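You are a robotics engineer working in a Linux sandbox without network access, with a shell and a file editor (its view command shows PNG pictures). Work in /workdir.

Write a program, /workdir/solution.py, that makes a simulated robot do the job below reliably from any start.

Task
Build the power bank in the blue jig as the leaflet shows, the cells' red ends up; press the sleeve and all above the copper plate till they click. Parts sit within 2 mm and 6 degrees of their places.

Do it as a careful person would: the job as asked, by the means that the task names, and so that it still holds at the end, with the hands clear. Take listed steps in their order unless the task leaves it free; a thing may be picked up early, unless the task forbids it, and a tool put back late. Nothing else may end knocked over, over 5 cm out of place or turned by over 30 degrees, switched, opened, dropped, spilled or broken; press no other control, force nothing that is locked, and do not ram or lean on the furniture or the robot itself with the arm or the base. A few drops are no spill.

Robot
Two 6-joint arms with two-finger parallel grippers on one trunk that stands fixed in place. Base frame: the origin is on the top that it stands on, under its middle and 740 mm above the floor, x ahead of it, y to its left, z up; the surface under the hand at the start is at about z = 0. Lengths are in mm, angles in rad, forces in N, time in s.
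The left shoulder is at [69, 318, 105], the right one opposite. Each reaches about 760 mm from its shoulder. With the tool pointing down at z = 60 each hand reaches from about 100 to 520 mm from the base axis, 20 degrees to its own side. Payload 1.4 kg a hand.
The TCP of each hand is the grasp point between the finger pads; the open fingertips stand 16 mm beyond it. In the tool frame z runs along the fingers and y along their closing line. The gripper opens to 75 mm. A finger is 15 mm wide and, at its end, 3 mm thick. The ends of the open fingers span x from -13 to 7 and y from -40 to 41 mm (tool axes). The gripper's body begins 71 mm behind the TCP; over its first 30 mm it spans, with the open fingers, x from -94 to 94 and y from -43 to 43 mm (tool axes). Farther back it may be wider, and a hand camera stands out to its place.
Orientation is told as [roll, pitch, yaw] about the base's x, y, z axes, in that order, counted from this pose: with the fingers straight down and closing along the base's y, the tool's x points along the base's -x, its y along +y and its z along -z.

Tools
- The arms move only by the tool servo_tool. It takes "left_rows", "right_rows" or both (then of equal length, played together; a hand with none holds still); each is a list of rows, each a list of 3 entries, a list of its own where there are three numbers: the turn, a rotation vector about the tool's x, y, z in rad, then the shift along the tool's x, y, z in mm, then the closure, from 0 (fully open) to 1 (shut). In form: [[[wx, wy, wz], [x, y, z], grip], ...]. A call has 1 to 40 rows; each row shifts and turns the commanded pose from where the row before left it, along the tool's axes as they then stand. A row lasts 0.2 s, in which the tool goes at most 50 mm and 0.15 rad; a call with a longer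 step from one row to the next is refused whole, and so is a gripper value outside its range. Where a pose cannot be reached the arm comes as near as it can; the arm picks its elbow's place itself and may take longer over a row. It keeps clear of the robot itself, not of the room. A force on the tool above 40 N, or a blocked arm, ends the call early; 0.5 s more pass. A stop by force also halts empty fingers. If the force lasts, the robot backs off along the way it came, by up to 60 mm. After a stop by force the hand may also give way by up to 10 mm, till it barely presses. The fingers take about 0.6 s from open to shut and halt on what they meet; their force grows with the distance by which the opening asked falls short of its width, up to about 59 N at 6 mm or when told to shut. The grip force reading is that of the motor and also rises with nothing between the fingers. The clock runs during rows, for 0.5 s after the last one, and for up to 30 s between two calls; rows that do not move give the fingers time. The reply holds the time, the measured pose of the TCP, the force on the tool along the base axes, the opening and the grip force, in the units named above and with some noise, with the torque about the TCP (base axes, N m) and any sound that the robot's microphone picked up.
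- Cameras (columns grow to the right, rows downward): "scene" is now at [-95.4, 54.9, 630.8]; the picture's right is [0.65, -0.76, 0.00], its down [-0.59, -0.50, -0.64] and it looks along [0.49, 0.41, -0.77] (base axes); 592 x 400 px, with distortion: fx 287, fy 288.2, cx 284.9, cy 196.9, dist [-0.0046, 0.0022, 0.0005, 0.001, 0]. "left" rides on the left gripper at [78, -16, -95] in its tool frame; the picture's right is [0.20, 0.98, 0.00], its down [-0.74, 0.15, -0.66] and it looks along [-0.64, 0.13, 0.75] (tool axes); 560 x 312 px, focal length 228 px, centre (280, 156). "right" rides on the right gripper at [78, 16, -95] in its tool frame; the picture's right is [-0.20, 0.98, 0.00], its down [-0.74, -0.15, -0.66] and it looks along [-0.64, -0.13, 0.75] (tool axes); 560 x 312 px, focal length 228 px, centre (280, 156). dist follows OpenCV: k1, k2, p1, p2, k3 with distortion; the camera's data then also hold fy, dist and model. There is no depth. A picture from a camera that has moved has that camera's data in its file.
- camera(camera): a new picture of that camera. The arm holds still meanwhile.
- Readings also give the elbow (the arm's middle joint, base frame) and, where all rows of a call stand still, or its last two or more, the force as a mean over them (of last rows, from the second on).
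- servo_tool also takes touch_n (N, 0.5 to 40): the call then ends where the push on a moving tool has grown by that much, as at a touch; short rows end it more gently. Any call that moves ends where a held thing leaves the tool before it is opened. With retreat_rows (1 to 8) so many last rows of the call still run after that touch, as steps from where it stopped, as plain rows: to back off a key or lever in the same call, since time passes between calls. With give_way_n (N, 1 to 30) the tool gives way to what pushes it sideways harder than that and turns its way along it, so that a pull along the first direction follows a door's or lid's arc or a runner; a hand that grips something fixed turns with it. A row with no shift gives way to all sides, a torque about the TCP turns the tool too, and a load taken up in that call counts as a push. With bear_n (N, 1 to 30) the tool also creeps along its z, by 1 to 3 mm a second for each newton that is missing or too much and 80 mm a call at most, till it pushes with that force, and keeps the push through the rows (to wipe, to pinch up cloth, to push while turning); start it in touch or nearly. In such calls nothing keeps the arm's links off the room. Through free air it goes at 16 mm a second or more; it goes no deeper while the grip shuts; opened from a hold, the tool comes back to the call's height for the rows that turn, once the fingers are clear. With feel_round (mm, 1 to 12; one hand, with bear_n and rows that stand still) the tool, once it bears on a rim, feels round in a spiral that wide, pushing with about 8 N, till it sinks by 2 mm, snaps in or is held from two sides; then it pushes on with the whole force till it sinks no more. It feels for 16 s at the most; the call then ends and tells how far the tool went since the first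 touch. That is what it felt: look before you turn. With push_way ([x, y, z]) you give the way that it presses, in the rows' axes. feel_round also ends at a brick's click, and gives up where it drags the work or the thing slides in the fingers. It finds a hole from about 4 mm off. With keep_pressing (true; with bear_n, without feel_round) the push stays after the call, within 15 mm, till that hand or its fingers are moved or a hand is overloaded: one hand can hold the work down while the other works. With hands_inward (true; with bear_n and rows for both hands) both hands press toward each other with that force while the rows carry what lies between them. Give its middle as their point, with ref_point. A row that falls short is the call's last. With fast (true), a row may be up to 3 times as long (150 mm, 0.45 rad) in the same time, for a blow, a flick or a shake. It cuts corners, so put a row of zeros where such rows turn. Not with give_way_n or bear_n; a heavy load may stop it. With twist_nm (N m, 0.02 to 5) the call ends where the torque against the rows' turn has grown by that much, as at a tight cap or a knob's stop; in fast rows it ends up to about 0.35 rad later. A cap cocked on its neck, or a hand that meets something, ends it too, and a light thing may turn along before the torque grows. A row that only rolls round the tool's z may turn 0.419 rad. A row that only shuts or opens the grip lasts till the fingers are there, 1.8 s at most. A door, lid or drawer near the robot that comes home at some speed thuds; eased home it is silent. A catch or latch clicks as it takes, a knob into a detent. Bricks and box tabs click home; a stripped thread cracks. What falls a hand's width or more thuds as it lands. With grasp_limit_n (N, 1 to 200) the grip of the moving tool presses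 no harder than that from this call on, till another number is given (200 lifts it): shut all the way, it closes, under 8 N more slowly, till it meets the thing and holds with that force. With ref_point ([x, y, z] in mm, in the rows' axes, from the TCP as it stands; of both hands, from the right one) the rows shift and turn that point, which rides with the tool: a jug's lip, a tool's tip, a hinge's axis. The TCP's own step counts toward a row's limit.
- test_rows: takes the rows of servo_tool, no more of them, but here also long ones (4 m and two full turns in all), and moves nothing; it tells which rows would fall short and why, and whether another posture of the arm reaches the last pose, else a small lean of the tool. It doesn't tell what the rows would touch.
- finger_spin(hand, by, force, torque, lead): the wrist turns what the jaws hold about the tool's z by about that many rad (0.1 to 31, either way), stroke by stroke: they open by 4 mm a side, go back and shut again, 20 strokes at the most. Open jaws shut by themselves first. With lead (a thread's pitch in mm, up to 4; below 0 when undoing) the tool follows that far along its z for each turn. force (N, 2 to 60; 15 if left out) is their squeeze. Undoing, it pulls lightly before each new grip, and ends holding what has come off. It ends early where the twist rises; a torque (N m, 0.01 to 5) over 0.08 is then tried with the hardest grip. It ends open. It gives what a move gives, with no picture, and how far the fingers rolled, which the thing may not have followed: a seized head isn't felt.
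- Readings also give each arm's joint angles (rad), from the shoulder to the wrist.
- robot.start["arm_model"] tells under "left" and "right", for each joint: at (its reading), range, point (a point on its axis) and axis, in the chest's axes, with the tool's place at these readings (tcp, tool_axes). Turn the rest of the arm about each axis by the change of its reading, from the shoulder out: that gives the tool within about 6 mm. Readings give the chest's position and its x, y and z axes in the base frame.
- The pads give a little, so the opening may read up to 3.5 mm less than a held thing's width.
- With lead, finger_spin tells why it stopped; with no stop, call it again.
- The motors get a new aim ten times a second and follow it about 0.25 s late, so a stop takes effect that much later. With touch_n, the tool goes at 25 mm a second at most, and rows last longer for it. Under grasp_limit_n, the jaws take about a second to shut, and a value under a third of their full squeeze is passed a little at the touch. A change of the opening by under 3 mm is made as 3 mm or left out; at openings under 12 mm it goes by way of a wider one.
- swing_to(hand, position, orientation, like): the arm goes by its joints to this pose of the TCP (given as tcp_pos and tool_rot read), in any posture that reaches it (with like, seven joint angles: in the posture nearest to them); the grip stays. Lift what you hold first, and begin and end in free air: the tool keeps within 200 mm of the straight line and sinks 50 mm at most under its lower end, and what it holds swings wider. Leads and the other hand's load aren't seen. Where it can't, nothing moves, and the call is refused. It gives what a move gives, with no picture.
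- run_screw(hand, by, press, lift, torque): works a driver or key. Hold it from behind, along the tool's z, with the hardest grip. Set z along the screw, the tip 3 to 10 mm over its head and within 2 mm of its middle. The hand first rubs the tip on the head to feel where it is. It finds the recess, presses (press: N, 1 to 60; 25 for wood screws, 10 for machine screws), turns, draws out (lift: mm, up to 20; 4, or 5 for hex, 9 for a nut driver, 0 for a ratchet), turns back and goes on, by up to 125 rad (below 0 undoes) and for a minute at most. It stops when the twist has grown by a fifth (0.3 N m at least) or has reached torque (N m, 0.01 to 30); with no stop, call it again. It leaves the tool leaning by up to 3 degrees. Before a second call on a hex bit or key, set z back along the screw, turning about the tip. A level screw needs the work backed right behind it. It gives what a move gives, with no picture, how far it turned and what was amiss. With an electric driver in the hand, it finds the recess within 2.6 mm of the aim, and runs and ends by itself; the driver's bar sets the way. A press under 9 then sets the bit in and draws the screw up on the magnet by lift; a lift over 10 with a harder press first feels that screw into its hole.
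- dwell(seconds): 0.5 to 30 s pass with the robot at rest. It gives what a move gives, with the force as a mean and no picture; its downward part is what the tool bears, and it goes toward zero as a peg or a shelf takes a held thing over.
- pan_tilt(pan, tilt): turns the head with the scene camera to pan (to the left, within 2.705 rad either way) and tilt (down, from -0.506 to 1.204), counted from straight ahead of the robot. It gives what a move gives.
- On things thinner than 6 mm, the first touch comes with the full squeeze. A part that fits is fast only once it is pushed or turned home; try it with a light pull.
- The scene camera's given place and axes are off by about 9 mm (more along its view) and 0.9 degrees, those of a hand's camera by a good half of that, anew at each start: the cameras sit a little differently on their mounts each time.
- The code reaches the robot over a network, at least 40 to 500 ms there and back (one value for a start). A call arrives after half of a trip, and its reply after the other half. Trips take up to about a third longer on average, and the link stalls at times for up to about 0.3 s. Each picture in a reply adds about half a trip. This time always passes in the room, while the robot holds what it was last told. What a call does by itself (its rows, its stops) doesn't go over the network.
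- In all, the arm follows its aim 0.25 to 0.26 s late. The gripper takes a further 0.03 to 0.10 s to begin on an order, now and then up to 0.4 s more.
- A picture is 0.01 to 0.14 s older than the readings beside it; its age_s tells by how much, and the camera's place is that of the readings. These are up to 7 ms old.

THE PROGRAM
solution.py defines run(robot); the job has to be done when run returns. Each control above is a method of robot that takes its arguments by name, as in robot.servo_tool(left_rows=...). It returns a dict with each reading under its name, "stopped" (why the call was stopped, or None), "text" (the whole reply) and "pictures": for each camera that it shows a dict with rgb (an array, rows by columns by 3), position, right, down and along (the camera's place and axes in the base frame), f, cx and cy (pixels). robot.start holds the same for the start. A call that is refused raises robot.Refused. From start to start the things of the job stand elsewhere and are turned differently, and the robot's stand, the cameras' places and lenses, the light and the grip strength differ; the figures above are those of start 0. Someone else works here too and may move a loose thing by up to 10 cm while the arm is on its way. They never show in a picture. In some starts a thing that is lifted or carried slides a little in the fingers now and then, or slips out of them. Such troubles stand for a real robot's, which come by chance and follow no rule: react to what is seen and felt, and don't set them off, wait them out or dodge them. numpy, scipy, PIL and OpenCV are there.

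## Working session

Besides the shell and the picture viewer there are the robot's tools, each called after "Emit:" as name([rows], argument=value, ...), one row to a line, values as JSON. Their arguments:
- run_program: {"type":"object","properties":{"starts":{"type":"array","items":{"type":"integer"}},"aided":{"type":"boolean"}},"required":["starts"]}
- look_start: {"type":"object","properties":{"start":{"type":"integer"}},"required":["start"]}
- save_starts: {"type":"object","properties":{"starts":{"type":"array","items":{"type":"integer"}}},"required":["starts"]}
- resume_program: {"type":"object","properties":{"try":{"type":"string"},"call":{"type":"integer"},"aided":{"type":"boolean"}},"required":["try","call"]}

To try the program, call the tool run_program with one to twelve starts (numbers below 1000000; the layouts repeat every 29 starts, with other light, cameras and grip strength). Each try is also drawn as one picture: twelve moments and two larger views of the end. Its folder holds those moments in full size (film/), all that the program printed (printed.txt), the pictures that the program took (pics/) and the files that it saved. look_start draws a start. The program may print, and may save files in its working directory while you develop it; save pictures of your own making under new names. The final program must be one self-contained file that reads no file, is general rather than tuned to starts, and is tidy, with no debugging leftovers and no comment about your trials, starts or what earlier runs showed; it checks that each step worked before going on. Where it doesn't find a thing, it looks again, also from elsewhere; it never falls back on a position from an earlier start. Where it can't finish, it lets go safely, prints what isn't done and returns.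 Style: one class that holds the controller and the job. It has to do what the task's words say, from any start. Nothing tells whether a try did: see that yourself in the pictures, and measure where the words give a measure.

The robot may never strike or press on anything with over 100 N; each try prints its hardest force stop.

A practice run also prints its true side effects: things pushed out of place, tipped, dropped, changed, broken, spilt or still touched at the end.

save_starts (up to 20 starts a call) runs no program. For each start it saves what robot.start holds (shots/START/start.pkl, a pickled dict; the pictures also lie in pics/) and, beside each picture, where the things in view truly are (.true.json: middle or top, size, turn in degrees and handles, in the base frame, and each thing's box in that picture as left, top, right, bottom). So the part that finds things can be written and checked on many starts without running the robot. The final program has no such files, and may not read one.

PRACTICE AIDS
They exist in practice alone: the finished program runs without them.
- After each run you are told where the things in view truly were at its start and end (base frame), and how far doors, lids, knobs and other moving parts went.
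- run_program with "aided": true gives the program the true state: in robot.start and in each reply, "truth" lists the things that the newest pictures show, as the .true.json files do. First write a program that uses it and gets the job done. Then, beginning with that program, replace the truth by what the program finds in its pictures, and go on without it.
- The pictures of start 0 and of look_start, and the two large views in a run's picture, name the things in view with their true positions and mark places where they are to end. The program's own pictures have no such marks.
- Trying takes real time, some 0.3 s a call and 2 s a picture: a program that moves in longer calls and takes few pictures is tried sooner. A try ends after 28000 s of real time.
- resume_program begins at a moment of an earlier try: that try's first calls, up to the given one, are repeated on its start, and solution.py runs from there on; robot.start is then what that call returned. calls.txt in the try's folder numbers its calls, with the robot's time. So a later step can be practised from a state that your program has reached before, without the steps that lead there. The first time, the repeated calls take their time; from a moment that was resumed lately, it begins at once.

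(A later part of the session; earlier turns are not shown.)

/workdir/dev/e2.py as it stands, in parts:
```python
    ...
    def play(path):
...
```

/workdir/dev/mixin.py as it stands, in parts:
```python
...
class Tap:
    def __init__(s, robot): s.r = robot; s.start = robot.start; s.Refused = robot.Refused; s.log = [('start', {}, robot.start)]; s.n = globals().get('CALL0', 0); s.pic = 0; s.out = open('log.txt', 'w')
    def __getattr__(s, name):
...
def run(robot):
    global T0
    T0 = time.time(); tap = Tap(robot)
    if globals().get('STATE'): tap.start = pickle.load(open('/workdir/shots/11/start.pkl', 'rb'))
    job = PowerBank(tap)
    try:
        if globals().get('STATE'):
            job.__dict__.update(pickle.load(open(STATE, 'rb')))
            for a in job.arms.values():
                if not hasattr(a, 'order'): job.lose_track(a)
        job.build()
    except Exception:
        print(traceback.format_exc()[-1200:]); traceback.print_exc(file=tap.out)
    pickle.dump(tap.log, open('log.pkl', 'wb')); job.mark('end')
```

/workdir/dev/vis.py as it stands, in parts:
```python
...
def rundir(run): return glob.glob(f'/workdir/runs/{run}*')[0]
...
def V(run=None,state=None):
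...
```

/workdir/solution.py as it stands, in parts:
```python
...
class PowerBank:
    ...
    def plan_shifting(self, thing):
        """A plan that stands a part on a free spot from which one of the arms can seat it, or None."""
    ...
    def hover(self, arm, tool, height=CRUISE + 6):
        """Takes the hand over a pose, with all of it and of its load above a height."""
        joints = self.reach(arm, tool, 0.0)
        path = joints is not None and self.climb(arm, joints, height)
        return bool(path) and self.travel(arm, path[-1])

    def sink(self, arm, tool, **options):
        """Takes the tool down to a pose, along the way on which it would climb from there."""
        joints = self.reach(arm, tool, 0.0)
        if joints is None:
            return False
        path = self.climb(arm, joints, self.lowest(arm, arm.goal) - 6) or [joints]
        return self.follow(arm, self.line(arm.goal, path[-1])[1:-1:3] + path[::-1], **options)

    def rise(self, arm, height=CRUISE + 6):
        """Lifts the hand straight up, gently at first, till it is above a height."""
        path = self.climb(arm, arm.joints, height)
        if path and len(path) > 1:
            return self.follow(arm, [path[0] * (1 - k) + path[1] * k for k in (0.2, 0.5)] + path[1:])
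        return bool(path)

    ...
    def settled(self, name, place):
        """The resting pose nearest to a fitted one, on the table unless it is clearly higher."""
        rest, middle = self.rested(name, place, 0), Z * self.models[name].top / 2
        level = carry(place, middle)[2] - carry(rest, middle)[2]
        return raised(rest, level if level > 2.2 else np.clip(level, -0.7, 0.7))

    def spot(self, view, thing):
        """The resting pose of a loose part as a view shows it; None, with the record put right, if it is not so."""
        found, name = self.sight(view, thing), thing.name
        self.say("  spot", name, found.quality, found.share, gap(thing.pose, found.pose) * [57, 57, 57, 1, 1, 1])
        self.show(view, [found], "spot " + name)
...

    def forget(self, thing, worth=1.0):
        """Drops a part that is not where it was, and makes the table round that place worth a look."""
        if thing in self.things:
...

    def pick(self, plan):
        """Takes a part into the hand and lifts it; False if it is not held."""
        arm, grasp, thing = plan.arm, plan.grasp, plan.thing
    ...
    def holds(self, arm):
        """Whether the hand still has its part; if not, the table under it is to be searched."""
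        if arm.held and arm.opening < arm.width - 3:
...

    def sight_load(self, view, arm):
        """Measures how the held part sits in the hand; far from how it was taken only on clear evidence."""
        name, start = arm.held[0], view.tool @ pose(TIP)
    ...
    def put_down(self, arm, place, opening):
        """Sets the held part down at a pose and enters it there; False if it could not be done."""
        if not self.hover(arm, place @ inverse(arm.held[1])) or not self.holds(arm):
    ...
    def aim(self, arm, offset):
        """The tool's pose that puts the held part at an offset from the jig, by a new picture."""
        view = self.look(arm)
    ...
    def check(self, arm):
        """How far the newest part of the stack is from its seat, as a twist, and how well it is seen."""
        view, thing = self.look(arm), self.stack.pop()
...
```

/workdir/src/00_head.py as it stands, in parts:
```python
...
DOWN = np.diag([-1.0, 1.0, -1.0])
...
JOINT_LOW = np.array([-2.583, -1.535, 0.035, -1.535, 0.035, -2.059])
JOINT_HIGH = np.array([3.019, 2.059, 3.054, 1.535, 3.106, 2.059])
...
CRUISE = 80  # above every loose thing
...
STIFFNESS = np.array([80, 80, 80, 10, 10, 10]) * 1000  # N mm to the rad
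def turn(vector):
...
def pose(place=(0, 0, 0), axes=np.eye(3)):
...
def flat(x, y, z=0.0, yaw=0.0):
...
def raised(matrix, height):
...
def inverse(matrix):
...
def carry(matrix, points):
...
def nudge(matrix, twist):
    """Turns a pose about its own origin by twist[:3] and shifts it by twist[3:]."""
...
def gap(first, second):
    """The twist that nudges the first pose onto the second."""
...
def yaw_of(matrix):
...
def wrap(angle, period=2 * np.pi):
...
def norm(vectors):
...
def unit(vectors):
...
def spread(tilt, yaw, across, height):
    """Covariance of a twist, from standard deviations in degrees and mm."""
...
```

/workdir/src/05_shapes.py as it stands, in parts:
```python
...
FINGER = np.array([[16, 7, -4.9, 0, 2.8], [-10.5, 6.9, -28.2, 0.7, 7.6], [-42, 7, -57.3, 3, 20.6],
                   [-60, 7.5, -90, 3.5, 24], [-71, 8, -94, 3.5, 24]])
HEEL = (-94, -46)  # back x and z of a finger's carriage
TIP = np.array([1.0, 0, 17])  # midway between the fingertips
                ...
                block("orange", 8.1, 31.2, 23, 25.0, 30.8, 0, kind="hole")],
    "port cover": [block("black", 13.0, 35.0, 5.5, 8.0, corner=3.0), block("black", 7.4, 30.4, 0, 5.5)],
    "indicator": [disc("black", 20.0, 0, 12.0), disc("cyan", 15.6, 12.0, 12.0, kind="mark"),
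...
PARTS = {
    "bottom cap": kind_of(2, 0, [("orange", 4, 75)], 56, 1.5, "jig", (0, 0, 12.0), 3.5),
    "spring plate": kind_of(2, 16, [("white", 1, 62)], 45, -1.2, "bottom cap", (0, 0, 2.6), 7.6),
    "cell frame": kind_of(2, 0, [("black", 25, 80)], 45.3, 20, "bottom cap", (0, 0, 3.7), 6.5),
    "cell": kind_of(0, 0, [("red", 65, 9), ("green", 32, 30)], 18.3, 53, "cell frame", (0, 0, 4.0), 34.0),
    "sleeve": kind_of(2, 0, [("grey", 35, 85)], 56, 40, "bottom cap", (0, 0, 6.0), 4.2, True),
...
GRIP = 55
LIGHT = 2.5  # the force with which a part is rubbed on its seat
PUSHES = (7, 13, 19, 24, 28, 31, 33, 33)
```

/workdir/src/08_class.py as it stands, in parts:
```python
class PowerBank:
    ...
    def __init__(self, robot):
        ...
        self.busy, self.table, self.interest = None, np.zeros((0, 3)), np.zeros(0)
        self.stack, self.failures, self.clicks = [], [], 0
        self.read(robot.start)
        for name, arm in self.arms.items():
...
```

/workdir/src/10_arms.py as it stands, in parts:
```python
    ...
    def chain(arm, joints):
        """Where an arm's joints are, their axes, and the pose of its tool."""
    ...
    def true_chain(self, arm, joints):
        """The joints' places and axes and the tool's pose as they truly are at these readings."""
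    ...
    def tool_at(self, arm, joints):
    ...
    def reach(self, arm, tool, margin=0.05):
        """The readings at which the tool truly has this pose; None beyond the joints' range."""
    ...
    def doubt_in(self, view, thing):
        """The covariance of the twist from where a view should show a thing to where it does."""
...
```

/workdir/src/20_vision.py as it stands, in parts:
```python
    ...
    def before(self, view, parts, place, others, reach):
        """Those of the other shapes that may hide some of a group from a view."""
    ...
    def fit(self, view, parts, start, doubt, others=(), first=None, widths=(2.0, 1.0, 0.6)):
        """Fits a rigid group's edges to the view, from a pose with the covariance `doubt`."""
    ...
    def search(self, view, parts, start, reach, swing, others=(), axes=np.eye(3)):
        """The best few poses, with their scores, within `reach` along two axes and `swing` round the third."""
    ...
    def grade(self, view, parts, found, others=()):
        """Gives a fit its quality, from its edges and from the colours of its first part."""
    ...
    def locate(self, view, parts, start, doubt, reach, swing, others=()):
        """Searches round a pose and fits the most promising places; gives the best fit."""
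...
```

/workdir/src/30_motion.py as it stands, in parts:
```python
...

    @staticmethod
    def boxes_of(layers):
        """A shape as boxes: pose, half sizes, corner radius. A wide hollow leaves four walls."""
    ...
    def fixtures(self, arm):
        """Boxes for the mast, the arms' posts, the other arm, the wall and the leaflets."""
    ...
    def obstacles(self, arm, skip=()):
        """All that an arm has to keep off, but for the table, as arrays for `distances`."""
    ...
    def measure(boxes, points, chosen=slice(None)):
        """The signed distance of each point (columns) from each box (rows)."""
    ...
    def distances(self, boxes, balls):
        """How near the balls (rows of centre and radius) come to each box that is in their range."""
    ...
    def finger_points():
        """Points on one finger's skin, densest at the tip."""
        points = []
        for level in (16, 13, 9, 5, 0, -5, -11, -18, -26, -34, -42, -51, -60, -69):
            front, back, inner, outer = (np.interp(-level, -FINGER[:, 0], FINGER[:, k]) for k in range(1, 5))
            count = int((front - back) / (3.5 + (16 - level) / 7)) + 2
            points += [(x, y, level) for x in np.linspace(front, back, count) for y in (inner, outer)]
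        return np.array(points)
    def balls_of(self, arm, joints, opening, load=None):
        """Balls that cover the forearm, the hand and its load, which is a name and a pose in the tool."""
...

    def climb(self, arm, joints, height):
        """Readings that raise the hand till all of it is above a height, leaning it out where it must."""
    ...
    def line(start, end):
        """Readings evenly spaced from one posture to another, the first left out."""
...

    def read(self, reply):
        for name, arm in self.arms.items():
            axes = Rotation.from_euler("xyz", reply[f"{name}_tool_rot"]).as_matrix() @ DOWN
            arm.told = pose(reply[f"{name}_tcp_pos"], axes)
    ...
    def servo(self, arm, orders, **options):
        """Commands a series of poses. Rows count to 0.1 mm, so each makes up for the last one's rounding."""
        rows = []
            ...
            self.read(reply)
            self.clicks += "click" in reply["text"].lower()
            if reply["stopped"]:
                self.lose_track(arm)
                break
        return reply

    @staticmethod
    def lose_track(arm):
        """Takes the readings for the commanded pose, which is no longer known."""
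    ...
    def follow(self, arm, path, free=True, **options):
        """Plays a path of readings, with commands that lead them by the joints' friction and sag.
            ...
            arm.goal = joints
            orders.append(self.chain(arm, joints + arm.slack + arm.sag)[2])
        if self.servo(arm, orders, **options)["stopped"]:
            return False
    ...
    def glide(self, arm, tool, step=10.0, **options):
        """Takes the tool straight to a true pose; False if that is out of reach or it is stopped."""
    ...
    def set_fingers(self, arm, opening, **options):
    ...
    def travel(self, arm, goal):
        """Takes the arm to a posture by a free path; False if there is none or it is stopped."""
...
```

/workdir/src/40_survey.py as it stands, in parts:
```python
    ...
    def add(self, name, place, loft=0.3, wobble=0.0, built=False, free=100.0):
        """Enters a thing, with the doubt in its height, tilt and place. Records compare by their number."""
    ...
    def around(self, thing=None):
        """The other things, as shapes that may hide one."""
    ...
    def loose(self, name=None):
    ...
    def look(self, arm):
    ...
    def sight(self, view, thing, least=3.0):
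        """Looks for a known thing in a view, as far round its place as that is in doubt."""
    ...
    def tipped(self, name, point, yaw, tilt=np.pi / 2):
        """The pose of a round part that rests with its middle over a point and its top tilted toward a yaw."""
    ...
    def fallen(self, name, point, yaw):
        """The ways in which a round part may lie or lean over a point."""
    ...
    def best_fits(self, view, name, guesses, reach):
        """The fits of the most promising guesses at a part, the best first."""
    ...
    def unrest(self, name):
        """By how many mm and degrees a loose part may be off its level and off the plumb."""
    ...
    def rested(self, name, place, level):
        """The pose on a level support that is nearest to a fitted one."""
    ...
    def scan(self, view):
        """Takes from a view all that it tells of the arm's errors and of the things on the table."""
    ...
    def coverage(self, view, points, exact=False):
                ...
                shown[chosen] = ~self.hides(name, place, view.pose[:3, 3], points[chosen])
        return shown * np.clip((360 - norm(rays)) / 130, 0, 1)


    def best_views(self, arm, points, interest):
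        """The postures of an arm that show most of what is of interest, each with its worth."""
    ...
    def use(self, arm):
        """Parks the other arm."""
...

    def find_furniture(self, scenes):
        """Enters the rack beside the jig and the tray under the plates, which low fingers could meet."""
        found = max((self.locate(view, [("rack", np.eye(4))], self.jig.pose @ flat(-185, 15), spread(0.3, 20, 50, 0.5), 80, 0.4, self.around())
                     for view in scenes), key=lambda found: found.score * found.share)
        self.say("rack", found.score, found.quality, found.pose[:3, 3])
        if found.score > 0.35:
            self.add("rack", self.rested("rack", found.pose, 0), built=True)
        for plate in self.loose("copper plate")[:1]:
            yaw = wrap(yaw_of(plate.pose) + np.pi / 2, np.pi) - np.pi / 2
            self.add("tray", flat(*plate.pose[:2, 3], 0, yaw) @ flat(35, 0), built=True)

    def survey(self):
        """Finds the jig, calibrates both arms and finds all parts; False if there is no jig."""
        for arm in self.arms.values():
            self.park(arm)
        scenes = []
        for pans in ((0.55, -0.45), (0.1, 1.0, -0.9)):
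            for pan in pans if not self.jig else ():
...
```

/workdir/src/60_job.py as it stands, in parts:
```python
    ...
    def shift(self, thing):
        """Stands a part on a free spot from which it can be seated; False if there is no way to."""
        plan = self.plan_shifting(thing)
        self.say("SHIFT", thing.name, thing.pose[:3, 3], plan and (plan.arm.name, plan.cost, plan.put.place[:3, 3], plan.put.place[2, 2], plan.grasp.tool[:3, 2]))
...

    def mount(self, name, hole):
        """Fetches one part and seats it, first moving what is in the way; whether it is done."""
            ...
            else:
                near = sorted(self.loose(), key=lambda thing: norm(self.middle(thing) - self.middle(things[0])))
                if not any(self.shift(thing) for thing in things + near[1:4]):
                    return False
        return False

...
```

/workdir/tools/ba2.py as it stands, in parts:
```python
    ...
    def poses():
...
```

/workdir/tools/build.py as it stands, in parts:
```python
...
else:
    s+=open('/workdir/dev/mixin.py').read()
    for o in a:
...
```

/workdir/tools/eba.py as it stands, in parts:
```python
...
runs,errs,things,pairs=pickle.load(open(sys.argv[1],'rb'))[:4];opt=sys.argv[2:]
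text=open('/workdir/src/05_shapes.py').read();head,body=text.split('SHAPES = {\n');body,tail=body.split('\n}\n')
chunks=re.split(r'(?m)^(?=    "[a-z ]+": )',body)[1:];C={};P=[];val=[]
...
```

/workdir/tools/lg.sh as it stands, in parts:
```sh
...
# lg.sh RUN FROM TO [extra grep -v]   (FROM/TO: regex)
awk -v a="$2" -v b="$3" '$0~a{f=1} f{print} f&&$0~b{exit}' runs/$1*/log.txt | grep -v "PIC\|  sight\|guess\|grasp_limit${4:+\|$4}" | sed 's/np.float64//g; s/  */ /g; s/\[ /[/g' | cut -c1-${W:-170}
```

View /workdir/view/a.png

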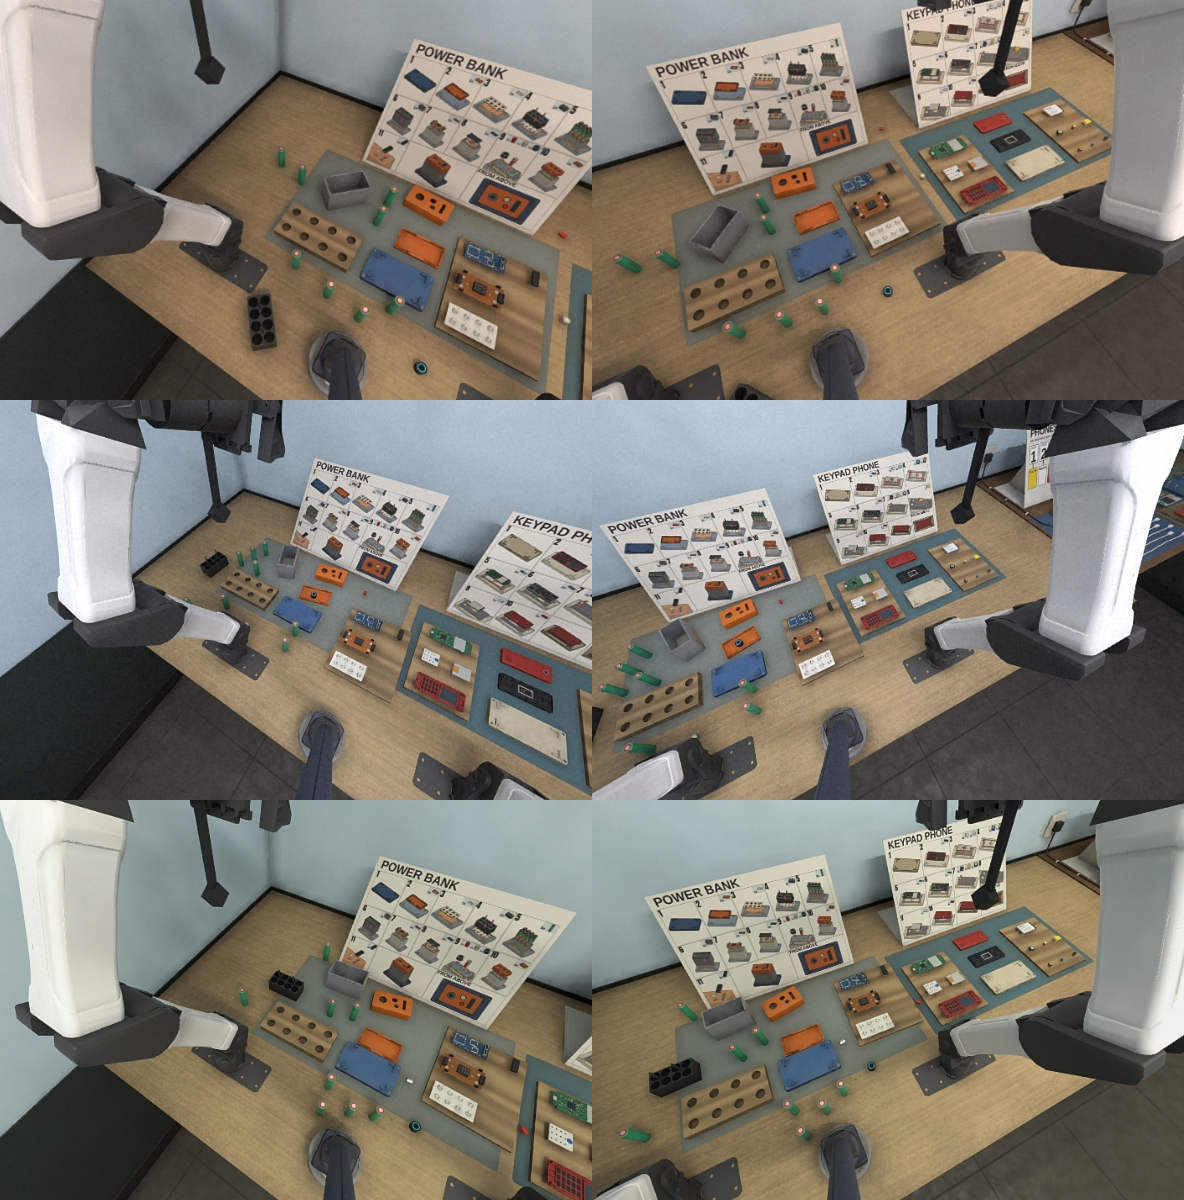

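```bash
cd /workdir
python - <<'E'
import re
def sub(p,a,b,n=1):
    s=open(p).read();assert a in s,(p,a);open(p,'w').write(s.replace(a,b) if n==0 else s.replace(a,b,n))
p='src/30_motion.py'
sub(p,'''            front, back, inner, outer = (np.interp(-level, -FINGER[:, 0], FINGER[:, k]) for k in range(1, 5))
            count = int((front - back) / (3.5 + (16 - level) / 7)) + 2
''','''            front, back, inner, outer = (np.interp(1 - level, -FINGER[:, 0], FINGER[:, k]) for k in range(1, 5))
            back = HEEL[0] if level <= HEEL[1] else back
            count = int((front - back) / (3.5 + (17 - level) / 7)) + 2
''')
sub(p,"(16, 13, 9, 5, 0, -5, -11, -18, -26, -34, -42, -51, -60, -69)","(17, 14, 10, 5, 0, -5, -11, -18, -27, -36, HEEL[1], -58, -69)")
s=open(p).read()
a=s.index("    def climb(self");b=s.index("    @staticmethod\n    def line(")
s=s[:a]+'''    def lifted(self, arm, tool, height):
        """The tool's pose higher up, leaning out as far as it must; None if there is no such pose."""
        outward = unit((tool[:3, 3] - arm.base) * (1, 1, 0))
        leaned = (nudge(raised(tool, height), k * np.r_[np.cross(outward, Z) * 0.04, -1.5 * outward]) for k in range(8))
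        return next((place for place in leaned if self.reach(arm, place, 0.01) is not None), None)

    def lowest(self, arm, joints):
        balls = self.balls_of(arm, joints, arm.opening, arm.held)
        return (balls[:, 2] - balls[:, 3]).min()

    def climb(self, arm, joints, height):
        """Readings that raise the hand till all of it and of its load is above a height, or None."""
        path, tool = [joints], self.tool_at(arm, joints)
        while (missing := height - self.lowest(arm, path[-1])) >= 1:
            tool = self.lifted(arm, tool, min(missing, 12))
            if tool is None or len(path) > 25:
                return None
            path.append(self.reach(arm, tool, 0.01))
        return path

'''+s[b:]
open(p,'w').write(s)
sub(p,'''    def read(self, reply):
''','''    def read(self, reply):
        self.clicks += any(sound in str(reply.get("heard")) for sound in ("snap", "click"))
''')
sub(p,'''        """Commands a series of poses. Rows count to 0.1 mm, so each makes up for the last one's rounding."""''','''        """Commands a series of poses; False if they were cut short.

        Rows count to 0.1 mm, so each makes up for the last one's rounding."""''')
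sub(p,'''            self.clicks += "click" in reply["text"].lower()
            if reply["stopped"]:
                self.lose_track(arm)
                break
        return reply
''','''            if reply["stopped"] or any("out of reach" in key for key in reply):
                self.lose_track(arm)
                return False
        return True
''')
sub(p,'''            orders.append(self.chain(arm, joints + arm.slack + arm.sag)[2])
        if self.servo(arm, orders, **options)["stopped"]:''','''            orders.append(self.chain(arm, np.clip(joints + arm.slack + arm.sag, JOINT_LOW + 0.01, JOINT_HIGH - 0.01))[2])
        if not self.servo(arm, orders, **options):''')
sub('src/08_class.py','''        self.stack, self.failures, self.clicks = [], [], 0
''','''        self.stack, self.failures, self.clicks = [], [], 0
''')
p='src/40_survey.py'
s=open(p).read()
a=s.index("    def find_furniture(");b=s.index("    def survey(")
s=s[:a]+'''    def find_furniture(self, scenes):
        """Enters the rack and the trays, which low fingers could meet; the next job's tray is kept clear of."""
        for name, offset in (("rack", (-185, 15)), ("next tray", (415, 30))):
            fits = [self.locate(view, [(name, np.eye(4))], self.jig.pose @ flat(*offset), spread(0.3, 20, 50, 0.5), 80, 0.4, self.around())
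                    for view in scenes]
            found = max(fits, key=lambda found: found.score * found.share)
            self.say(name, found.score, found.quality, found.pose[:3, 3])
            if found.score > 0.33 and name == "rack":
                self.add(name, self.rested(name, found.pose, 0), built=True)
            elif found.score > 0.33:
                place = self.rested(name, found.pose, 0)
                self.walls += [(raised(place, 4), (75, 110, 4), 0), (raised(place, 12), (60, 100, 12), 0)]
        for plate in self.loose("copper plate")[:1]:
            yaw = wrap(yaw_of(plate.pose) + np.pi / 2, np.pi) - np.pi / 2
            self.add("tray", flat(*plate.pose[:2, 3], 0, yaw) @ flat(35, 0), built=True)

'''+s[b:]
s=s.replace("130, 0, 1)\n\n\n","130, 0, 1)\n\n")
open(p,'w').write(s)
E
cat > src/45_plan.py <<'E'

    # ------------------------------------------------------------------ planning

    @staticmethod
    def lying(thing):
        return thing.pose[2, 2] < 0.5

    def spins(self, name, place):
        """The poses in which a part is the same as in this one and a hand can close on it level."""
        turns = PARTS[name].turns or (24 if place[2, 2] > 0.97 else 2)
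        spins = [place @ flat(0, 0, 0, 2 * np.pi * k / turns) for k in range(turns)]
        if name == "button" and place[2, 2] < 0.5:
            spins += [spin @ pose(Z * self.models[name].top, DOWN) for spin in spins]
        return spins

    @staticmethod
    def grasp(place, angle, width, cost):
        """The fingertips at a place on a part, closing along its y and tilted from its z about that line."""
        return Record(tool=place @ pose(axes=turn(Y * angle) @ DOWN) @ pose(-TIP), width=width, cost=cost)

    def upright_grasps(self, name):
        part = PARTS[name]
        holds = [(flat(0, 0, part.tip, np.pi / 2 * (name == "port cover")), part.width, 0)]
        if name == "bottom cap":
            holds += [(flat(0, y, 2.5), 5, 12) for y in (-25.5, 25.5)]
        if part.turns == 1:
            holds += [(flat(0, 0, part.tip, np.pi), part.width, 0)]
        return [self.grasp(place @ pose(Z * 6 * abs(np.sin(angle))), angle, width, cost + more * (1 + (part.level > 0)))
                for place, width, cost in holds for tilt, more in {0: 0, 8: 0.5, 16: 2, 24: 5, 32: 10}.items()
                for angle in np.radians(sorted({-tilt, tilt}))]

    def lying_grasps(self, name, tilts):
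        """Grasps of a round part whose x points up or down, at some tilts from its axis."""
        width, top = PARTS[name].width, self.models[name].top
        return [self.grasp(pose((np.sign(angle) * max(2 + 6 * abs(np.cos(angle)) - width / 2, -4), 0, 0.6 * top)), angle, width, cost)
                for tilt, cost in tilts.items() for angle in np.radians([-tilt, tilt])]

    def end_grasps(self, name):
        """Grasps of a lying round part by its ends."""
        width, top = PARTS[name].width, self.models[name].top
        return [self.grasp(pose((width / 2 - 2 - 6 * np.sin(abs(angle)), 0, top / 2), np.c_[-way * Y, way * Z, -X]), angle, top, 3 + 4 * abs(angle))
                for way in (-1, 1) for angle in np.radians([0, -20, 20, 38])]

    def strain(self, arm, tool, rise):
        """What speaks against an arm's being at a pose and rising straight from it."""
        postures = [self.reach(arm, raised(tool, height), 0.03) for height in (-4, rise)]
        if postures[0] is None or postures[1] is None:
            return np.inf
        margins = np.minimum(postures - JOINT_LOW, JOINT_HIGH - postures).min(0)
        return 10 * np.maximum(0.25 - margins, 0).sum() + norm(tool[:3, 3] - arm.base) / 150 + abs(postures[0][5])

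    def clearance(self, arm, tool, opening, boxes, heights):
        """The least room of the empty hand at some heights on its way up from a pose."""
        room = np.inf
        for step in np.diff(heights, prepend=0):
            tool = self.lifted(arm, tool, step)
            if tool is None or room < -7:
                return -99
            balls = self.balls_of(arm, self.reach(arm, tool, 0.0), opening)
            tips = balls[:, 3] + norm(balls[:, :3] - tool[:3, 3]) < 25
            room = min(room, self.distances(boxes, balls).min(), (balls[:, 2] - balls[:, 3] + 5 * tips).min() - 2)
        return room

    def cheapest(self, arm, places, grasp, rise, weigh, limit):
        """The best of a part's poses for a grasp, by their cost, the arm's strain and a dearer weighing."""
        offers = [(cost + self.strain(arm, place @ grasp.tool, rise), place) for cost, place in places if cost < limit]
        best = Record(cost=np.inf)
        for cost, place in sorted(offers, key=lambda offer: offer[0])[:40]:
            if cost < min(best.cost, limit):
                more, opening = weigh(place @ grasp.tool)
                if cost + more < best.cost:
                    best = Record(cost=cost + more, place=place, opening=opening)
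        return best

    def weigh_pick(self, arm, tool, width, boxes):
        """What speaks against bringing open fingers down round a width, and the best opening for it."""
        rooms = {}
        for opening in (min(width + extra, 75) for extra in (17, 11, 7)):
            rooms[opening] = self.clearance(arm, tool, opening, boxes, (2.5, 10, 25, 55, 85))
            if not -7 < rooms[opening] < (opening - width) / 2 - 3.5:
                break
        opening = max(rooms, key=rooms.get)
        return (0.6 * max(6 - rooms[opening], 0) ** 2 if rooms[opening] > 1 else np.inf), opening

    def stop_over(self, arm, tool, width, boxes):
        """How far over a pose the hand has to stay for its fingers to be free of all that stands there."""
        heights = (height for height in np.r_[0:8:1.0, 8:25:2.0]
                   if self.clearance(arm, tool, width + 3, boxes, (height + 0.5,)) > 0.3)
        return next(heights, np.inf)

    def weigh_put(self, arm, tool, width, boxes, slack):
        """What speaks against letting go of a part at most `slack` over its place, and the opening for it."""
        height, opening = self.stop_over(arm, tool, width, boxes) if slack else 0, min(width + (7 if slack else 16), 75)
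        heights = height + np.array([4, 15, 40] if slack else [0.5, 15, 50, 85])
        room = self.clearance(arm, tool, opening, boxes, heights) if height <= slack else -1
        return (0.3 * height + 0.4 * max(4 + 2 * (not slack) - room, 0) ** 2 if room > 0.5 else np.inf), opening

    def failed(self, arm, tool):
        """What speaks against a pose near which the arm has failed before."""
        return sum(6 for name, other in self.failures if name == arm.name and norm(gap(tool, other) * (60, 60, 60, 1, 1, 1)) < 14)

    def plan(self, thing, grasps, targets, rise=15, slack=0.0):
        """The best arm, grasp and pair of poses to take a part to one of some targets, or None."""
        best, starts = Record(cost=PLAN_LIMIT), [(0, place) for place in self.spins(thing.name, thing.pose)]
        for arm in self.arms.values():
            boxes, without = self.obstacles(arm), self.obstacles(arm, [thing])
            for grasp in sorted(grasps, key=lambda grasp: grasp.cost):
                def weigh(tool, weighing, *more):
                    cost, opening = weighing(arm, tool, grasp.width, *more)
                    return cost + self.failed(arm, tool), opening

                cost = grasp.cost + (arm is not self.busy)
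                pick = self.cheapest(arm, starts, grasp, 15, lambda tool: weigh(tool, self.weigh_pick, boxes), best.cost - cost - 1)
                put = self.cheapest(arm, targets, grasp, rise, lambda tool: weigh(tool, self.weigh_put, without, slack), best.cost - cost - pick.cost)
                if cost + pick.cost + put.cost < best.cost:
                    best = Record(cost=cost + pick.cost + put.cost, thing=thing, arm=arm, grasp=grasp, pick=pick, put=put)
        return best if best.cost < PLAN_LIMIT else None

    def seat_of(self, name, hole=(0, 0, 0)):
        """Where a part belongs, whether or not the parts under it are there yet."""
        base = self.jig.pose if PARTS[name].on == "jig" else self.seat_of(PARTS[name].on)
        return base @ pose(np.add(PARTS[name].seat, hole))

    def stack_top(self):
        return max(thing.pose[2, 3] + self.models[thing.name].top for thing in self.stack)

    def plan_seating(self, thing, seat):
        """A plan that takes a part straight to its seat, or None."""
        if self.lying(thing):
            return None
        part = PARTS[thing.name]
        rise = max(self.stack_top() - seat[2, 3] if thing.name in ("cell", "sleeve") else 0, part.entry) + 10
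        targets = [(0, place) for place in self.spins(thing.name, seat)]
        return self.plan(thing, self.upright_grasps(thing.name), targets, rise, max(part.entry - 1.5, 1))

    def free_spots(self, thing):
        """Some spots of bare table near the jig, well apart, each with what speaks against it."""
        boxes = self.boxes([(other.pose @ place, half, corner) for other in self.things if other is not thing
                            for place, half, corner in self.models[other.name].boxes] + self.fixtures(self.busy))
        room = self.measure(boxes, self.table * (1, 1, 0.3)).min(0) - self.models[thing.name].radius
        away = self.table[:, :2] - self.jig.pose[:2, 3]
        costs = 0.15 * np.maximum(55 - room, 0) + norm(away) / 150 + 10 * self.interest
        spots = []
        for index in np.argsort(costs):
            point = self.table[index, :2]
            fair = room[index] > 14 and -250 < away[index, 1] < 400 and 110 < point[0] < self.jig.pose[0, 3] + 170
            if fair and len(spots) < 14 and all(norm(point - other) > 44 for _, other in spots):
                spots.append((costs[index], point))
        return spots

    def plan_standing(self, thing):
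        """A plan that stands a part on a free spot from which one of the arms can seat it, or None."""
        name, part, lying = thing.name, PARTS[thing.name], self.lying(thing)
        if part.level and name != "port cover":
            return None
        seats = self.spins(name, self.seat_of(name))
        onward = [(arm, grasp.tool, grasp.cost + min(self.strain(arm, seat @ grasp.tool, part.entry + 10) for seat in seats))
                  for arm in self.arms.values() for grasp in self.upright_grasps(name) if grasp.cost < 5]
        onward = sorted((way for way in onward if way[2] < np.inf), key=lambda way: way[2])[:6]
        leans = {0: 0, 10: 0.5, 17: 1.5, 24: 5} if lying and name != "cell" else {0: 0}
        targets = []
        for cost, point in self.free_spots(thing):
            yaws = np.arange(12) * np.pi / 6
            ways = [min((more + self.strain(arm, flat(*point, 0, yaw) @ tool, 15) for arm, tool, more in onward), default=np.inf) for yaw in yaws]
            for index, yaw in enumerate(yaws):
                way = min(ways[index::12] if part.turns == 1 else ways[index % 6::6] if part.turns else ways)
                targets += [(cost + way + more, self.tipped(name, (*point, 0), yaw, np.radians(lean)) @ flat(0, 0, 0, spin))
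                            for lean, more in leans.items() for spin in ((0, np.pi) if lean else (0,))]
        return self.plan(thing, self.lying_grasps(name, RAISING) if lying else self.upright_grasps(name), targets)

    def plan_laying(self, thing):
        """A plan that lays a lying round part on a free spot where it is easier to raise, or None."""
        name, targets = thing.name, []
        if PARTS[name].turns or not self.lying(thing):
            return None
        onward = self.lying_grasps(name, {62: 0})
        for (cost, point), yaw in itertools.product(self.free_spots(thing), np.arange(12) * np.pi / 6):
            spins = self.spins(name, self.tipped(name, (*point, 0), yaw))
            way = min(self.strain(arm, spin @ grasp.tool, 15) for arm in self.arms.values() for grasp in onward for spin in spins)
            targets += [(cost + way, spin) for spin in spins[:2]]
        return self.plan(thing, self.lying_grasps(name, {90: 0, 72: 1, 108: 1, 55: 3, 125: 3}) + self.end_grasps(name), targets)
E
cat >> src/05_shapes.py <<'E'
RAISING = {48: 2, 53: 1, 58: 0, 63: 0, 68: 1}  # tilts from a lying part's axis, and what speaks against them
PLAN_LIMIT = 80


E
cat > src/50_hands.py <<'E'

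    # ------------------------------------------------------------------ picking

    def hover(self, arm, tool, height=CRUISE + 6):
        """Takes the hand over a pose, with all of it and of its load above a height."""
        joints = self.reach(arm, tool, 0.0)
        path = joints is not None and self.climb(arm, joints, height)
        return bool(path) and self.travel(arm, path[-1])

    def sink(self, arm, tool):
        """Takes the tool down to a pose, along the way on which it would climb from there."""
        joints = self.reach(arm, tool, 0.0)
        if joints is None:
            return False
        path = self.climb(arm, joints, self.lowest(arm, arm.goal) - 6) or [joints]
        return self.follow(arm, self.line(arm.goal, path[-1])[1:-1:3] + path[::-1])

    def rise(self, arm, height=CRUISE + 6):
        """Lifts the hand straight up, gently at first, till it is above a height."""
        path = self.climb(arm, arm.joints, height)
        if path and len(path) > 1:
            return self.follow(arm, [path[0] * (1 - k) + path[1] * k for k in (0.2, 0.5)] + path[1:])
        return bool(path)

    def height_over(self, arm, tool):
        return self.tool_at(arm, arm.joints)[2, 3] - tool[2, 3]

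    def land(self, arm, tool, tolerance):
        """Brings the tool down on a pose, again if it comes to rest too far off; whether it got there."""
        for _ in range(4):
            moved = self.glide(arm, tool, 4)
            miss = gap(tool, self.tool_at(arm, arm.joints))[3:]
            self.say("  land", miss)
            if not moved or miss[2] > 5 or (np.abs(miss @ tool[:3, :3]) < tolerance).all():
                break
        return miss[2] < 3 and norm(miss) < 5

    def settled(self, name, place):
        """The resting pose nearest to a fitted one, on the table unless it is clearly higher."""
        rest, middle = self.rested(name, place, 0), Z * self.models[name].top / 2
        level = carry(place, middle)[2] - carry(rest, middle)[2]
        return raised(rest, level if level > 2.2 else np.clip(level, -1.0, 1.5))

    def spot(self, view, thing):
        """The resting pose of a loose part as a view shows it; None, with the record put right, if it is not so."""
        found, name = self.sight(view, thing), thing.name
        self.say("  spot", name, found.quality, found.share, gap(thing.pose, found.pose) * [57, 57, 57, 1, 1, 1])
        self.show(view, [found], "spot " + name)
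        known, self.things = self.things, [other for other in self.things if other is not thing]
        rivals = []
        if not PARTS[name].turns and (name != "cell" or self.lying(thing)):
            point = self.middle(thing) * (1, 1, 0)
            guesses = [flat(*point)] + self.fallen(name, point, np.arctan2(thing.pose[1, 2], thing.pose[0, 2]))
            rivals = self.best_fits(view, name, [(place, 0) for place in guesses], 6)
        self.things = known
        for rival in rivals[:1]:
            alike = rival.pose[:3, 2] @ found.pose[:3, 2]
            if (abs(alike) if name == "button" else alike) < 0.9 and rival.quality > max(found.quality + 0.05, self.models[name].fair):
                self.say("  RIVAL", rival.quality, alike)
                self.forget(thing, 0)
                self.add(name, self.settled(name, rival.pose), *self.unrest(name))
                return None
        if found.quality < self.models[name].fair:
            self.say("  GONE", name)
            self.forget(thing)
            return None
        return self.settled(name, found.pose)

    def forget(self, thing, worth=1.0):
        """Drops a part that is not where it was, and makes the table round that place worth a look."""
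        if thing in self.things:
            self.things.remove(thing)
        thing.proof, self.views = -1, []
        self.interest += worth * np.exp(-(norm(self.table[:, :2] - thing.pose[:2, 3]) / 110) ** 2)

    def approach(self, plan):
        """Brings the open fingers round a part, by pictures from above and from close by; its pose, or None."""
        arm, grasp, thing = plan.arm, plan.grasp, plan.thing
        spin, tool = inverse(thing.pose) @ plan.pick.place, plan.pick.place @ grasp.tool
        self.use(arm)
        if not (self.set_fingers(arm, plan.pick.opening) and self.hover(arm, tool)):
            return None
        view = self.look(arm)
        self.scan(view)
        for height in (22, 0):
            place = self.spot(view, thing) if thing in self.things else self.forget(thing)
            if place is None:
                return None
            tool = place @ spin @ grasp.tool
            if self.clearance(arm, tool, plan.pick.opening, self.obstacles(arm, [thing]), (3, 10, 25, 55)) < -1:
                self.say("  BLOCKED")
                return None
            if height and self.height_over(arm, tool) > 45:
                if not self.sink(arm, raised(tool, height)):
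                    return None
                view = self.look(arm)
        tolerance = (1.5, 1.5, 0.7 if PARTS[thing.name].level else 1.2)
        return place @ spin if self.glide(arm, raised(tool, 9), 7) and self.land(arm, tool, tolerance) else None

    def pick(self, plan):
        """Takes a part into the hand and lifts it; False if it is not held."""
        arm, grasp, thing = plan.arm, plan.grasp, plan.thing
        plan.origin = self.approach(plan)
        if plan.origin is not None:
            self.set_fingers(arm, 0, grasp_limit_n=GRIP)
        if plan.origin is None or not -4.5 < arm.opening - grasp.width < 2:
            self.say("  MISSED", thing.name, arm.opening)
            self.failures.append((arm.name, plan.pick.place @ grasp.tool))
            self.set_fingers(arm, plan.pick.opening)
            self.rise(arm)
            return False
        held, planned = inverse(self.tool_at(arm, arm.joints)) @ plan.origin, inverse(grasp.tool)
        arm.held = thing.name, pose(np.where(Y, planned[:3, 3], held[:3, 3]), planned[:3, :3])
        arm.taken, arm.width = arm.held[1], arm.opening
        self.things.remove(thing)
        self.views = []
        self.rise(arm)
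        return self.holds(arm)

    def holds(self, arm):
        """Whether the hand still has its part; if not, the table under it is to be searched."""
        if arm.held and arm.opening < arm.width - 3:
            self.say("  LOST", arm.held[0])
            self.forget(Record(pose=self.tool_at(arm, arm.joints)))
            arm.held = None
            self.set_fingers(arm, 75)
            self.mark("lost")
        return arm.held is not None

    def sight_load(self, view, arm):
        """Measures how the held part sits in the hand; far from how it was taken only on clear evidence."""
        name, start = arm.held[0], view.tool @ pose(TIP)
        parts, axes = [(name, pose(-TIP) @ arm.taken)], np.kron(np.eye(2), view.tool[:3, :3])
        narrow, wide = (axes @ np.diag(np.r_[np.radians([0.6, tilt, 0.6]), shift, 0.6, depth] ** 2) @ axes.T
                        for tilt, shift, depth in ((1.5, 1.2, 0.8), (8, 6, 6)))
        found = self.fit(view, parts, start, narrow, widths=(3, 2, 1, 0.6))
        offers = self.search(view, parts, start, 12, 0.15, axes=view.tool[:3, [2, 0, 1]])
        slid = max((self.fit(view, parts, start, wide, first=first) for _, first in offers), key=lambda fit: fit.score, default=found)
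        self.say("  load", name, found.score, found.count, gap(pose(TIP), inverse(view.tool) @ found.pose) * [57, 57, 57, 1, 1, 1], "wide", slid.score, slid.count, gap(pose(TIP), inverse(view.tool) @ slid.pose) * [57, 57, 57, 1, 1, 1])
        if slid.score > found.score + 0.1 + 3 / max(slid.count, 1):
            self.say("  SLID")
            found, arm.taken = slid, inverse(view.tool) @ slid.pose @ parts[0][1]
        arm.held = name, inverse(view.tool) @ found.pose @ parts[0][1]
        return found

    # ------------------------------------------------------------------ pressing

    def give(self, arm):
        """By how much the commands must lead the soft joints for the load or the fingertips to press down with 1 N."""
        points, ways, tool = self.true_chain(arm, arm.joints)
        return np.cross(ways, carry(tool, arm.held[1][:3, 3] if arm.held else TIP) - points) @ -Z / STIFFNESS

    def bear(self, arm, tool, shifts, forces=LIGHT):
        """Leads the tool through some shifts from a pose while it presses straight down."""
        give, path = self.give(arm), [self.reach(arm, pose(shift) @ tool, 0.0) for shift in shifts]
        path = [joints + give * force for joints, force in zip(path, np.broadcast_to(forces, len(path))) if joints is not None]
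        return bool(path) and self.follow(arm, path, free=False)

    def touch(self, arm, tool, height):
        """Comes down to a height over a pose and bears lightly there; returns the height that it sinks to."""
        self.bear(arm, tool, np.outer(height + np.array([3, 1, 0, 0, 0]), Z), np.array([0, 0, 0.4, 1, 1]) * LIGHT)
        return self.height_over(arm, tool)

    def relax(self, arm):
        return self.follow(arm, list(np.linspace(arm.goal, arm.joints, 3)[1:]), free=False)

    def press(self, arm):
        """Pushes straight down, harder and harder till something clicks; whether it did."""
        heard, rest = self.clicks, arm.joints
        for force in PUSHES:
            goal = arm.joints + self.give(arm) * force
            moved = self.follow(arm, [(arm.goal + goal) / 2, goal, goal], free=False)
            self.say("    press", force, gap(self.tool_at(arm, rest), self.tool_at(arm, arm.joints))[3:], self.robot.log[-1][2][arm.name + "_force"], self.clicks - heard)
            if not moved or self.clicks > heard:
                break
        self.follow(arm, list(np.linspace(arm.goal, rest, 4)[1:]), free=False)
        return self.clicks > heard

    @staticmethod
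    def spiral(radii, height):
        """Shifts along a level spiral that takes one turn from each radius to the next."""
        turns = np.arange(1, 8 * len(radii) - 7) / 8
        radius = np.interp(turns, np.arange(len(radii)), radii)
        return np.c_[radius * np.cos(2 * np.pi * turns), radius * np.sin(2 * np.pi * turns), np.full(len(turns), height)]

    def rub(self, arm, tool, rim):
        """Sets the load on the rim of its seat and rubs it round there, till it has clearly sunk in."""
        level = self.touch(arm, tool, rim + 0.5)
        self.say("    touch", gap(tool, self.tool_at(arm, arm.joints))[2:] * [57, 1, 1, 1] - [0, 0, 0, rim])
        for radii in RUBS:
            if self.height_over(arm, tool) < max(rim - 2.5, level - 2) or not self.bear(arm, tool, self.spiral(radii, level + 0.3)):
                break
            self.say("    rub", radii[-1], gap(tool, self.tool_at(arm, arm.joints))[2:] * [57, 1, 1, 1] - [0, 0, 0, rim])

    def let_go(self, arm, opening):
        """Opens the fingers on a part that no longer bears; returns its name and pose."""
        self.relax(arm)
        name, place = arm.held[0], self.tool_at(arm, arm.joints) @ arm.held[1]
        self.set_fingers(arm, opening)
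        arm.held = None
        return name, place

    def put_down(self, arm, place, opening):
        """Sets the held part down at a pose and enters it there; False if it could not be done."""
        if not self.hover(arm, place @ inverse(arm.held[1])) or not self.holds(arm):
            return False
        view = self.look(arm)
        load = self.sight_load(view, arm)
        self.show(view, [load], "put")
        tool, level = place @ inverse(arm.held[1]), np.inf
        if self.sink(arm, raised(tool, 9)) and self.holds(arm):
            level = self.touch(arm, tool, 0.5)
            level = self.touch(arm, tool, level - 1) if level < -2 else level
        self.say("  put", level)
        if level > 6:
            self.failures.append((arm.name, tool))
            self.rise(arm)
            return False
        name, actual = self.let_go(arm, opening)
        self.add(name, self.rested(name, actual, place[2, 3] * (place[2, 3] > 12 and place[2, 2] > 0.5)), *self.unrest(name))
        self.views = []
        self.rise(arm)
        return True

    # ------------------------------------------------------------------ seating

    def sight_stack(self, view, others):
        """The jig's pose as a view shows it by the parts on it, which have some play."""
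        back = inverse(self.jig.pose)
        parts = [(part.name, back @ part.pose) for part in self.stack]
        others = others + self.before(view, parts, self.jig.pose, [(other.name, other.pose) for other in self.loose()], 5)
        whole = self.fit(view, parts, self.jig.pose, self.doubt_in(view, self.jig) + spread(0.1, 0.3, 0.7, 0.3), others, widths=(3, 2, 1, 0.6))
        own = self.fit(view, parts[1:] or parts, whole.pose, spread(0.1, 0.6, 0.8, 0.3), others)
        self.say("  stack", whole.score, whole.count, gap(self.jig.pose, whole.pose) * [57, 57, 57, 1, 1, 1], own.score, own.count, gap(whole.pose, own.pose)[2:] * [57, 1, 1, 1])
        return own

    def aim(self, arm, offset):
        """The tool's pose that puts the held part at an offset from the jig, by a new picture."""
        view = self.look(arm)
        load = self.sight_load(view, arm)
        stack = self.sight_stack(view, [(arm.held[0], view.tool @ arm.held[1])])
        self.show(view, [load, stack], "aim " + arm.held[0])
        return stack.pose @ offset @ inverse(arm.held[1])

    def confined(self, arm, tool, offset):
        """Whether a picture shows the held part over its seat while the hand tugs it sideways."""
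        level, way = self.height_over(arm, tool) + 0.3, unit(tool[:3, 0] * 0.6 + tool[:3, 1]) * (1, 1, 0)
        self.bear(arm, tool, [way * shift + Z * level for shift in (3, 6, 9, 9)], 0.7 * LIGHT)
        miss = gap(self.aim(arm, offset), self.tool_at(arm, arm.joints))[3:]
        self.say("  tug", miss)
        self.bear(arm, tool, [way * shift + Z * level for shift in (4, 0)])
        return norm(miss[:2]) < 2.2

    def insert(self, arm, tool, offset, width):
        """One attempt to bring the held part home from just over its seat; whether it worked."""
        name, part, heard = arm.held[0], PARTS[arm.held[0]], self.clicks
        stop = min(self.stop_over(arm, tool, width, self.obstacles(arm)), part.entry - 1.5)
        self.rub(arm, tool, part.entry)
        for force in (1, 1.5, 2.5) if part.entry - stop > 4.5 else ():
            level = self.height_over(arm, tool)
            if not stop + 1.5 < level < part.entry - 1.2:
                break
            depths = np.linspace(level, stop + 2 * (stop > 7), int((level - stop) / 5) + 2)
            self.bear(arm, tool, np.vstack([np.outer(depths, Z), self.spiral((4, 0), depths[-1])]), force * LIGHT)
        level = self.height_over(arm, tool)
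        self.say("  down", stop, level)
        if not self.holds(arm) or level > part.entry + 4:
            return False
        if part.click and name != "port cover":
            return self.clicks > heard or self.press(arm)
        return level < part.entry - 8 if name == "cell" else self.confined(arm, tool, offset)

    def seat(self, plan, seat):
        """Brings the held part to its seat, presses it if it is to click, and lets go; False if it is not there."""
        arm, name = plan.arm, plan.arm.held[0]
        part, offset = PARTS[name], inverse(self.jig.pose) @ seat
        above = max(self.stack_top() + 8 - seat[2, 3], part.entry + 15)
        if not self.hover(arm, raised(seat @ inverse(arm.held[1]), above)) or not self.holds(arm):
            return False
        tool, heard = self.aim(arm, offset), self.clicks
        self.sink(arm, raised(tool, part.entry + 6))
        for yaw in YAW_TRIALS:
            if not self.holds(arm):
                return False
            tool = self.aim(arm, offset @ flat(0, 0, 0, yaw))
            self.mark("aimed " + name)
            if self.insert(arm, tool, offset, plan.grasp.width):
                break
            self.say("  AGAIN", name)
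            self.relax(arm)
            self.glide(arm, raised(tool, part.entry + 7), 4)
        else:
            self.rise(arm, self.stack_top() + 12)
            return False
        self.let_go(arm, plan.put.opening)
        self.stack.append(self.add(name, self.jig.pose @ offset, built=True))
        self.rise(arm, self.stack_top() + 12)
        self.check(arm)
        if name == "port cover" and self.clicks == heard:
            self.set_fingers(arm, 0)
            top = raised(tool, self.models[name].top - part.tip)
            self.sink(arm, raised(top, 9))
            self.say("  top", self.touch(arm, top, 2))
            self.press(arm)
            self.rise(arm, self.stack_top() + 12)
            self.set_fingers(arm, 40)
            self.check(arm)
        return True

    def check(self, arm):
        """How far the newest part of the stack is from its seat, as a twist, and how well it is seen."""
        view, thing = self.look(arm), self.stack.pop()
        parts = [(thing.name, np.eye(4))]
        moved = self.sight_stack(view, [(thing.name, thing.pose)]).pose @ inverse(self.jig.pose)
        others = [(part.name, moved @ part.pose) for part in self.stack]
        self.stack.append(thing)
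        found = self.grade(view, parts, self.fit(view, parts, moved @ thing.pose, spread(2, 2, 1, 3), others, widths=(3, 2, 1, 0.6)), others)
        self.say("  check", found.score, found.quality, found.count, gap(moved @ thing.pose, found.pose) * [57, 57, 57, 1, 1, 1])
        self.show(view, [found], "check " + thing.name)
E
python - <<'E'
def sub(p,a,b):
    s=open(p).read();assert a in s,(p,a);open(p,'w').write(s.replace(a,b,1))
sub('/workdir/src/05_shapes.py','PUSHES =','''RUBS = ((2, 6, 8), (8, 9, 8), (8, 7, 6), (6, 5, 4), (4, 2, 0))  # radii of the turns, call by call
YAW_TRIALS = np.radians([0, 0.6, -0.6, 0, 1.2, -1.2])
PUSHES =''')
p='/workdir/src/60_job.py'
sub(p,"plan = self.plan_shifting(thing)","plan = self.plan_standing(thing) or self.plan_laying(thing)")
sub(p,'''                near = sorted(self.loose(), key=lambda thing: norm(self.middle(thing) - self.middle(things[0])))
                if not any(self.shift(thing) for thing in things + near[1:4]):
                    return False
''','''                if not any(self.shift(thing) for thing in things + self.neighbours(things[0])):
                    return False
''')
sub(p,'''    def mount(self''','''    def neighbours(self, thing):
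        """The loose parts that stand close enough to a part to be in the hand's way, the nearest first."""
        def apart(other):
            return norm(self.middle(other) - self.middle(thing)) - self.models[other.name].radius - self.models[thing.name].radius

        return sorted((other for other in self.loose() if other is not thing and apart(other) < 50), key=apart)

    def mount(self''')
sub('/workdir/dev/mixin.py',"s.out = open('log.txt', 'w')","s.out = open('log.txt', 'w'); print('CALL0=%d' % s.n, file=s.out)")
sub('/workdir/dev/mixin.py',"            for a in job.arms.values():\n                if not hasattr(a, 'order'): job.lose_track(a)\n","            job.skin = job.finger_points()\n            for t in job.stack[1:]: t.pose[2, 3] = job.seat_of(t.name)[2, 3]\n")
E
cat > /tmp/t.py <<'E'
exec(open('/workdir/dev/vis.py').read())
for run in ('018_start29','018_start32','018_start31'):
    fs=sorted(int(f.split('_')[-1][:-4]) for f in glob.glob(rundir(run)+'/state_*.pkl'))
    v=V(run,fs[0]);v.skin=v.finger_points()
    if run!='018_start31': v.things=[t for t in v.things if t.name not in PARTS or t.name in ('button','torch','indicator','top cap','port cover')]
    b=v.loose('button')[0]
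    for f in (v.plan_standing,v.plan_laying):
        t=time.time();p=f(b)
        print(run,f.__name__,v.middle(b),b.pose[:3,2],p and (p.arm.name,round(p.cost,1),round(p.pick.cost,1),round(p.put.cost,1),p.grasp.width,'pickz',(p.pick.place@p.grasp.tool)[:3,2],(p.pick.place@p.grasp.tool)[2,0].round(2),'put',p.put.place[:3,3],p.put.place[2,2].round(2),(p.put.place@p.grasp.tool)[2,0].round(2)),round(time.time()-t,1))
E
python /tmp/t.py | sed 's/np.float64//g; s/array//g'
```

```text
018_start29 plan_standing [115.85 163.53   6.26] [-0.87  0.49  0.  ] ('left', (9.3), (1.4), (7.8), 10, 'pickz', ([-0.46,  0.26, -0.85]), (0.53), 'put', ([148.95, 532.14,   0.87]), (0.98), (-0.74)) 0.8
018_start29 plan_laying [115.85 163.53   6.26] [-0.87  0.49  0.  ] ('left', (5.8), (1.5), (3.3), 10, 'pickz', ([-0.27,  0.15, -0.95]), (0.31), 'put', ([171.06, 371.25,   5.  ]), (0.0), (0.31)) 0.6
018_start32 plan_standing [ 172.49 -409.31   19.24] [-0.17  0.99  0.  ] ('right', (11.5), (1.5), (9.0), 10, 'pickz', ([-0.09,  0.52, -0.85]), (0.53), 'put', ([119.39, -46.94,   0.87]), (0.98), (-0.74)) 1.0
018_start32 plan_laying [ 172.49 -409.31   19.24] [-0.17  0.99  0.  ] ('right', (8.5), (1.5), (6.0), 10, 'pickz', ([ 0.,  0., -1.]), (0.0), 'put', ([120.  , -38.89,   5.  ]), (0.0), (0.0)) 0.7
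018_start31 plan_standing [ 469.2  -148.29    3.36] [ 0.71 -0.7   0.  ] ('right', (17.8), (4.1), (10.6), 10, 'pickz', ([ 0.48, -0.47, -0.74]), (-0.67), 'put', ([ 117.95, -131.04,    1.46]), (0.96), (0.52)) 2.4
018_start31 plan_laying [ 469.2  -148.29    3.36] [ 0.71 -0.7   0.  ] ('right', (11.7), (4.0), (5.7), 10, 'pickz', ([ 0.22, -0.22, -0.95]), (-0.31), 'put', ([ 126.06, -127.54,    5.  ]), (0.0), (-0.31)) 0.9
```

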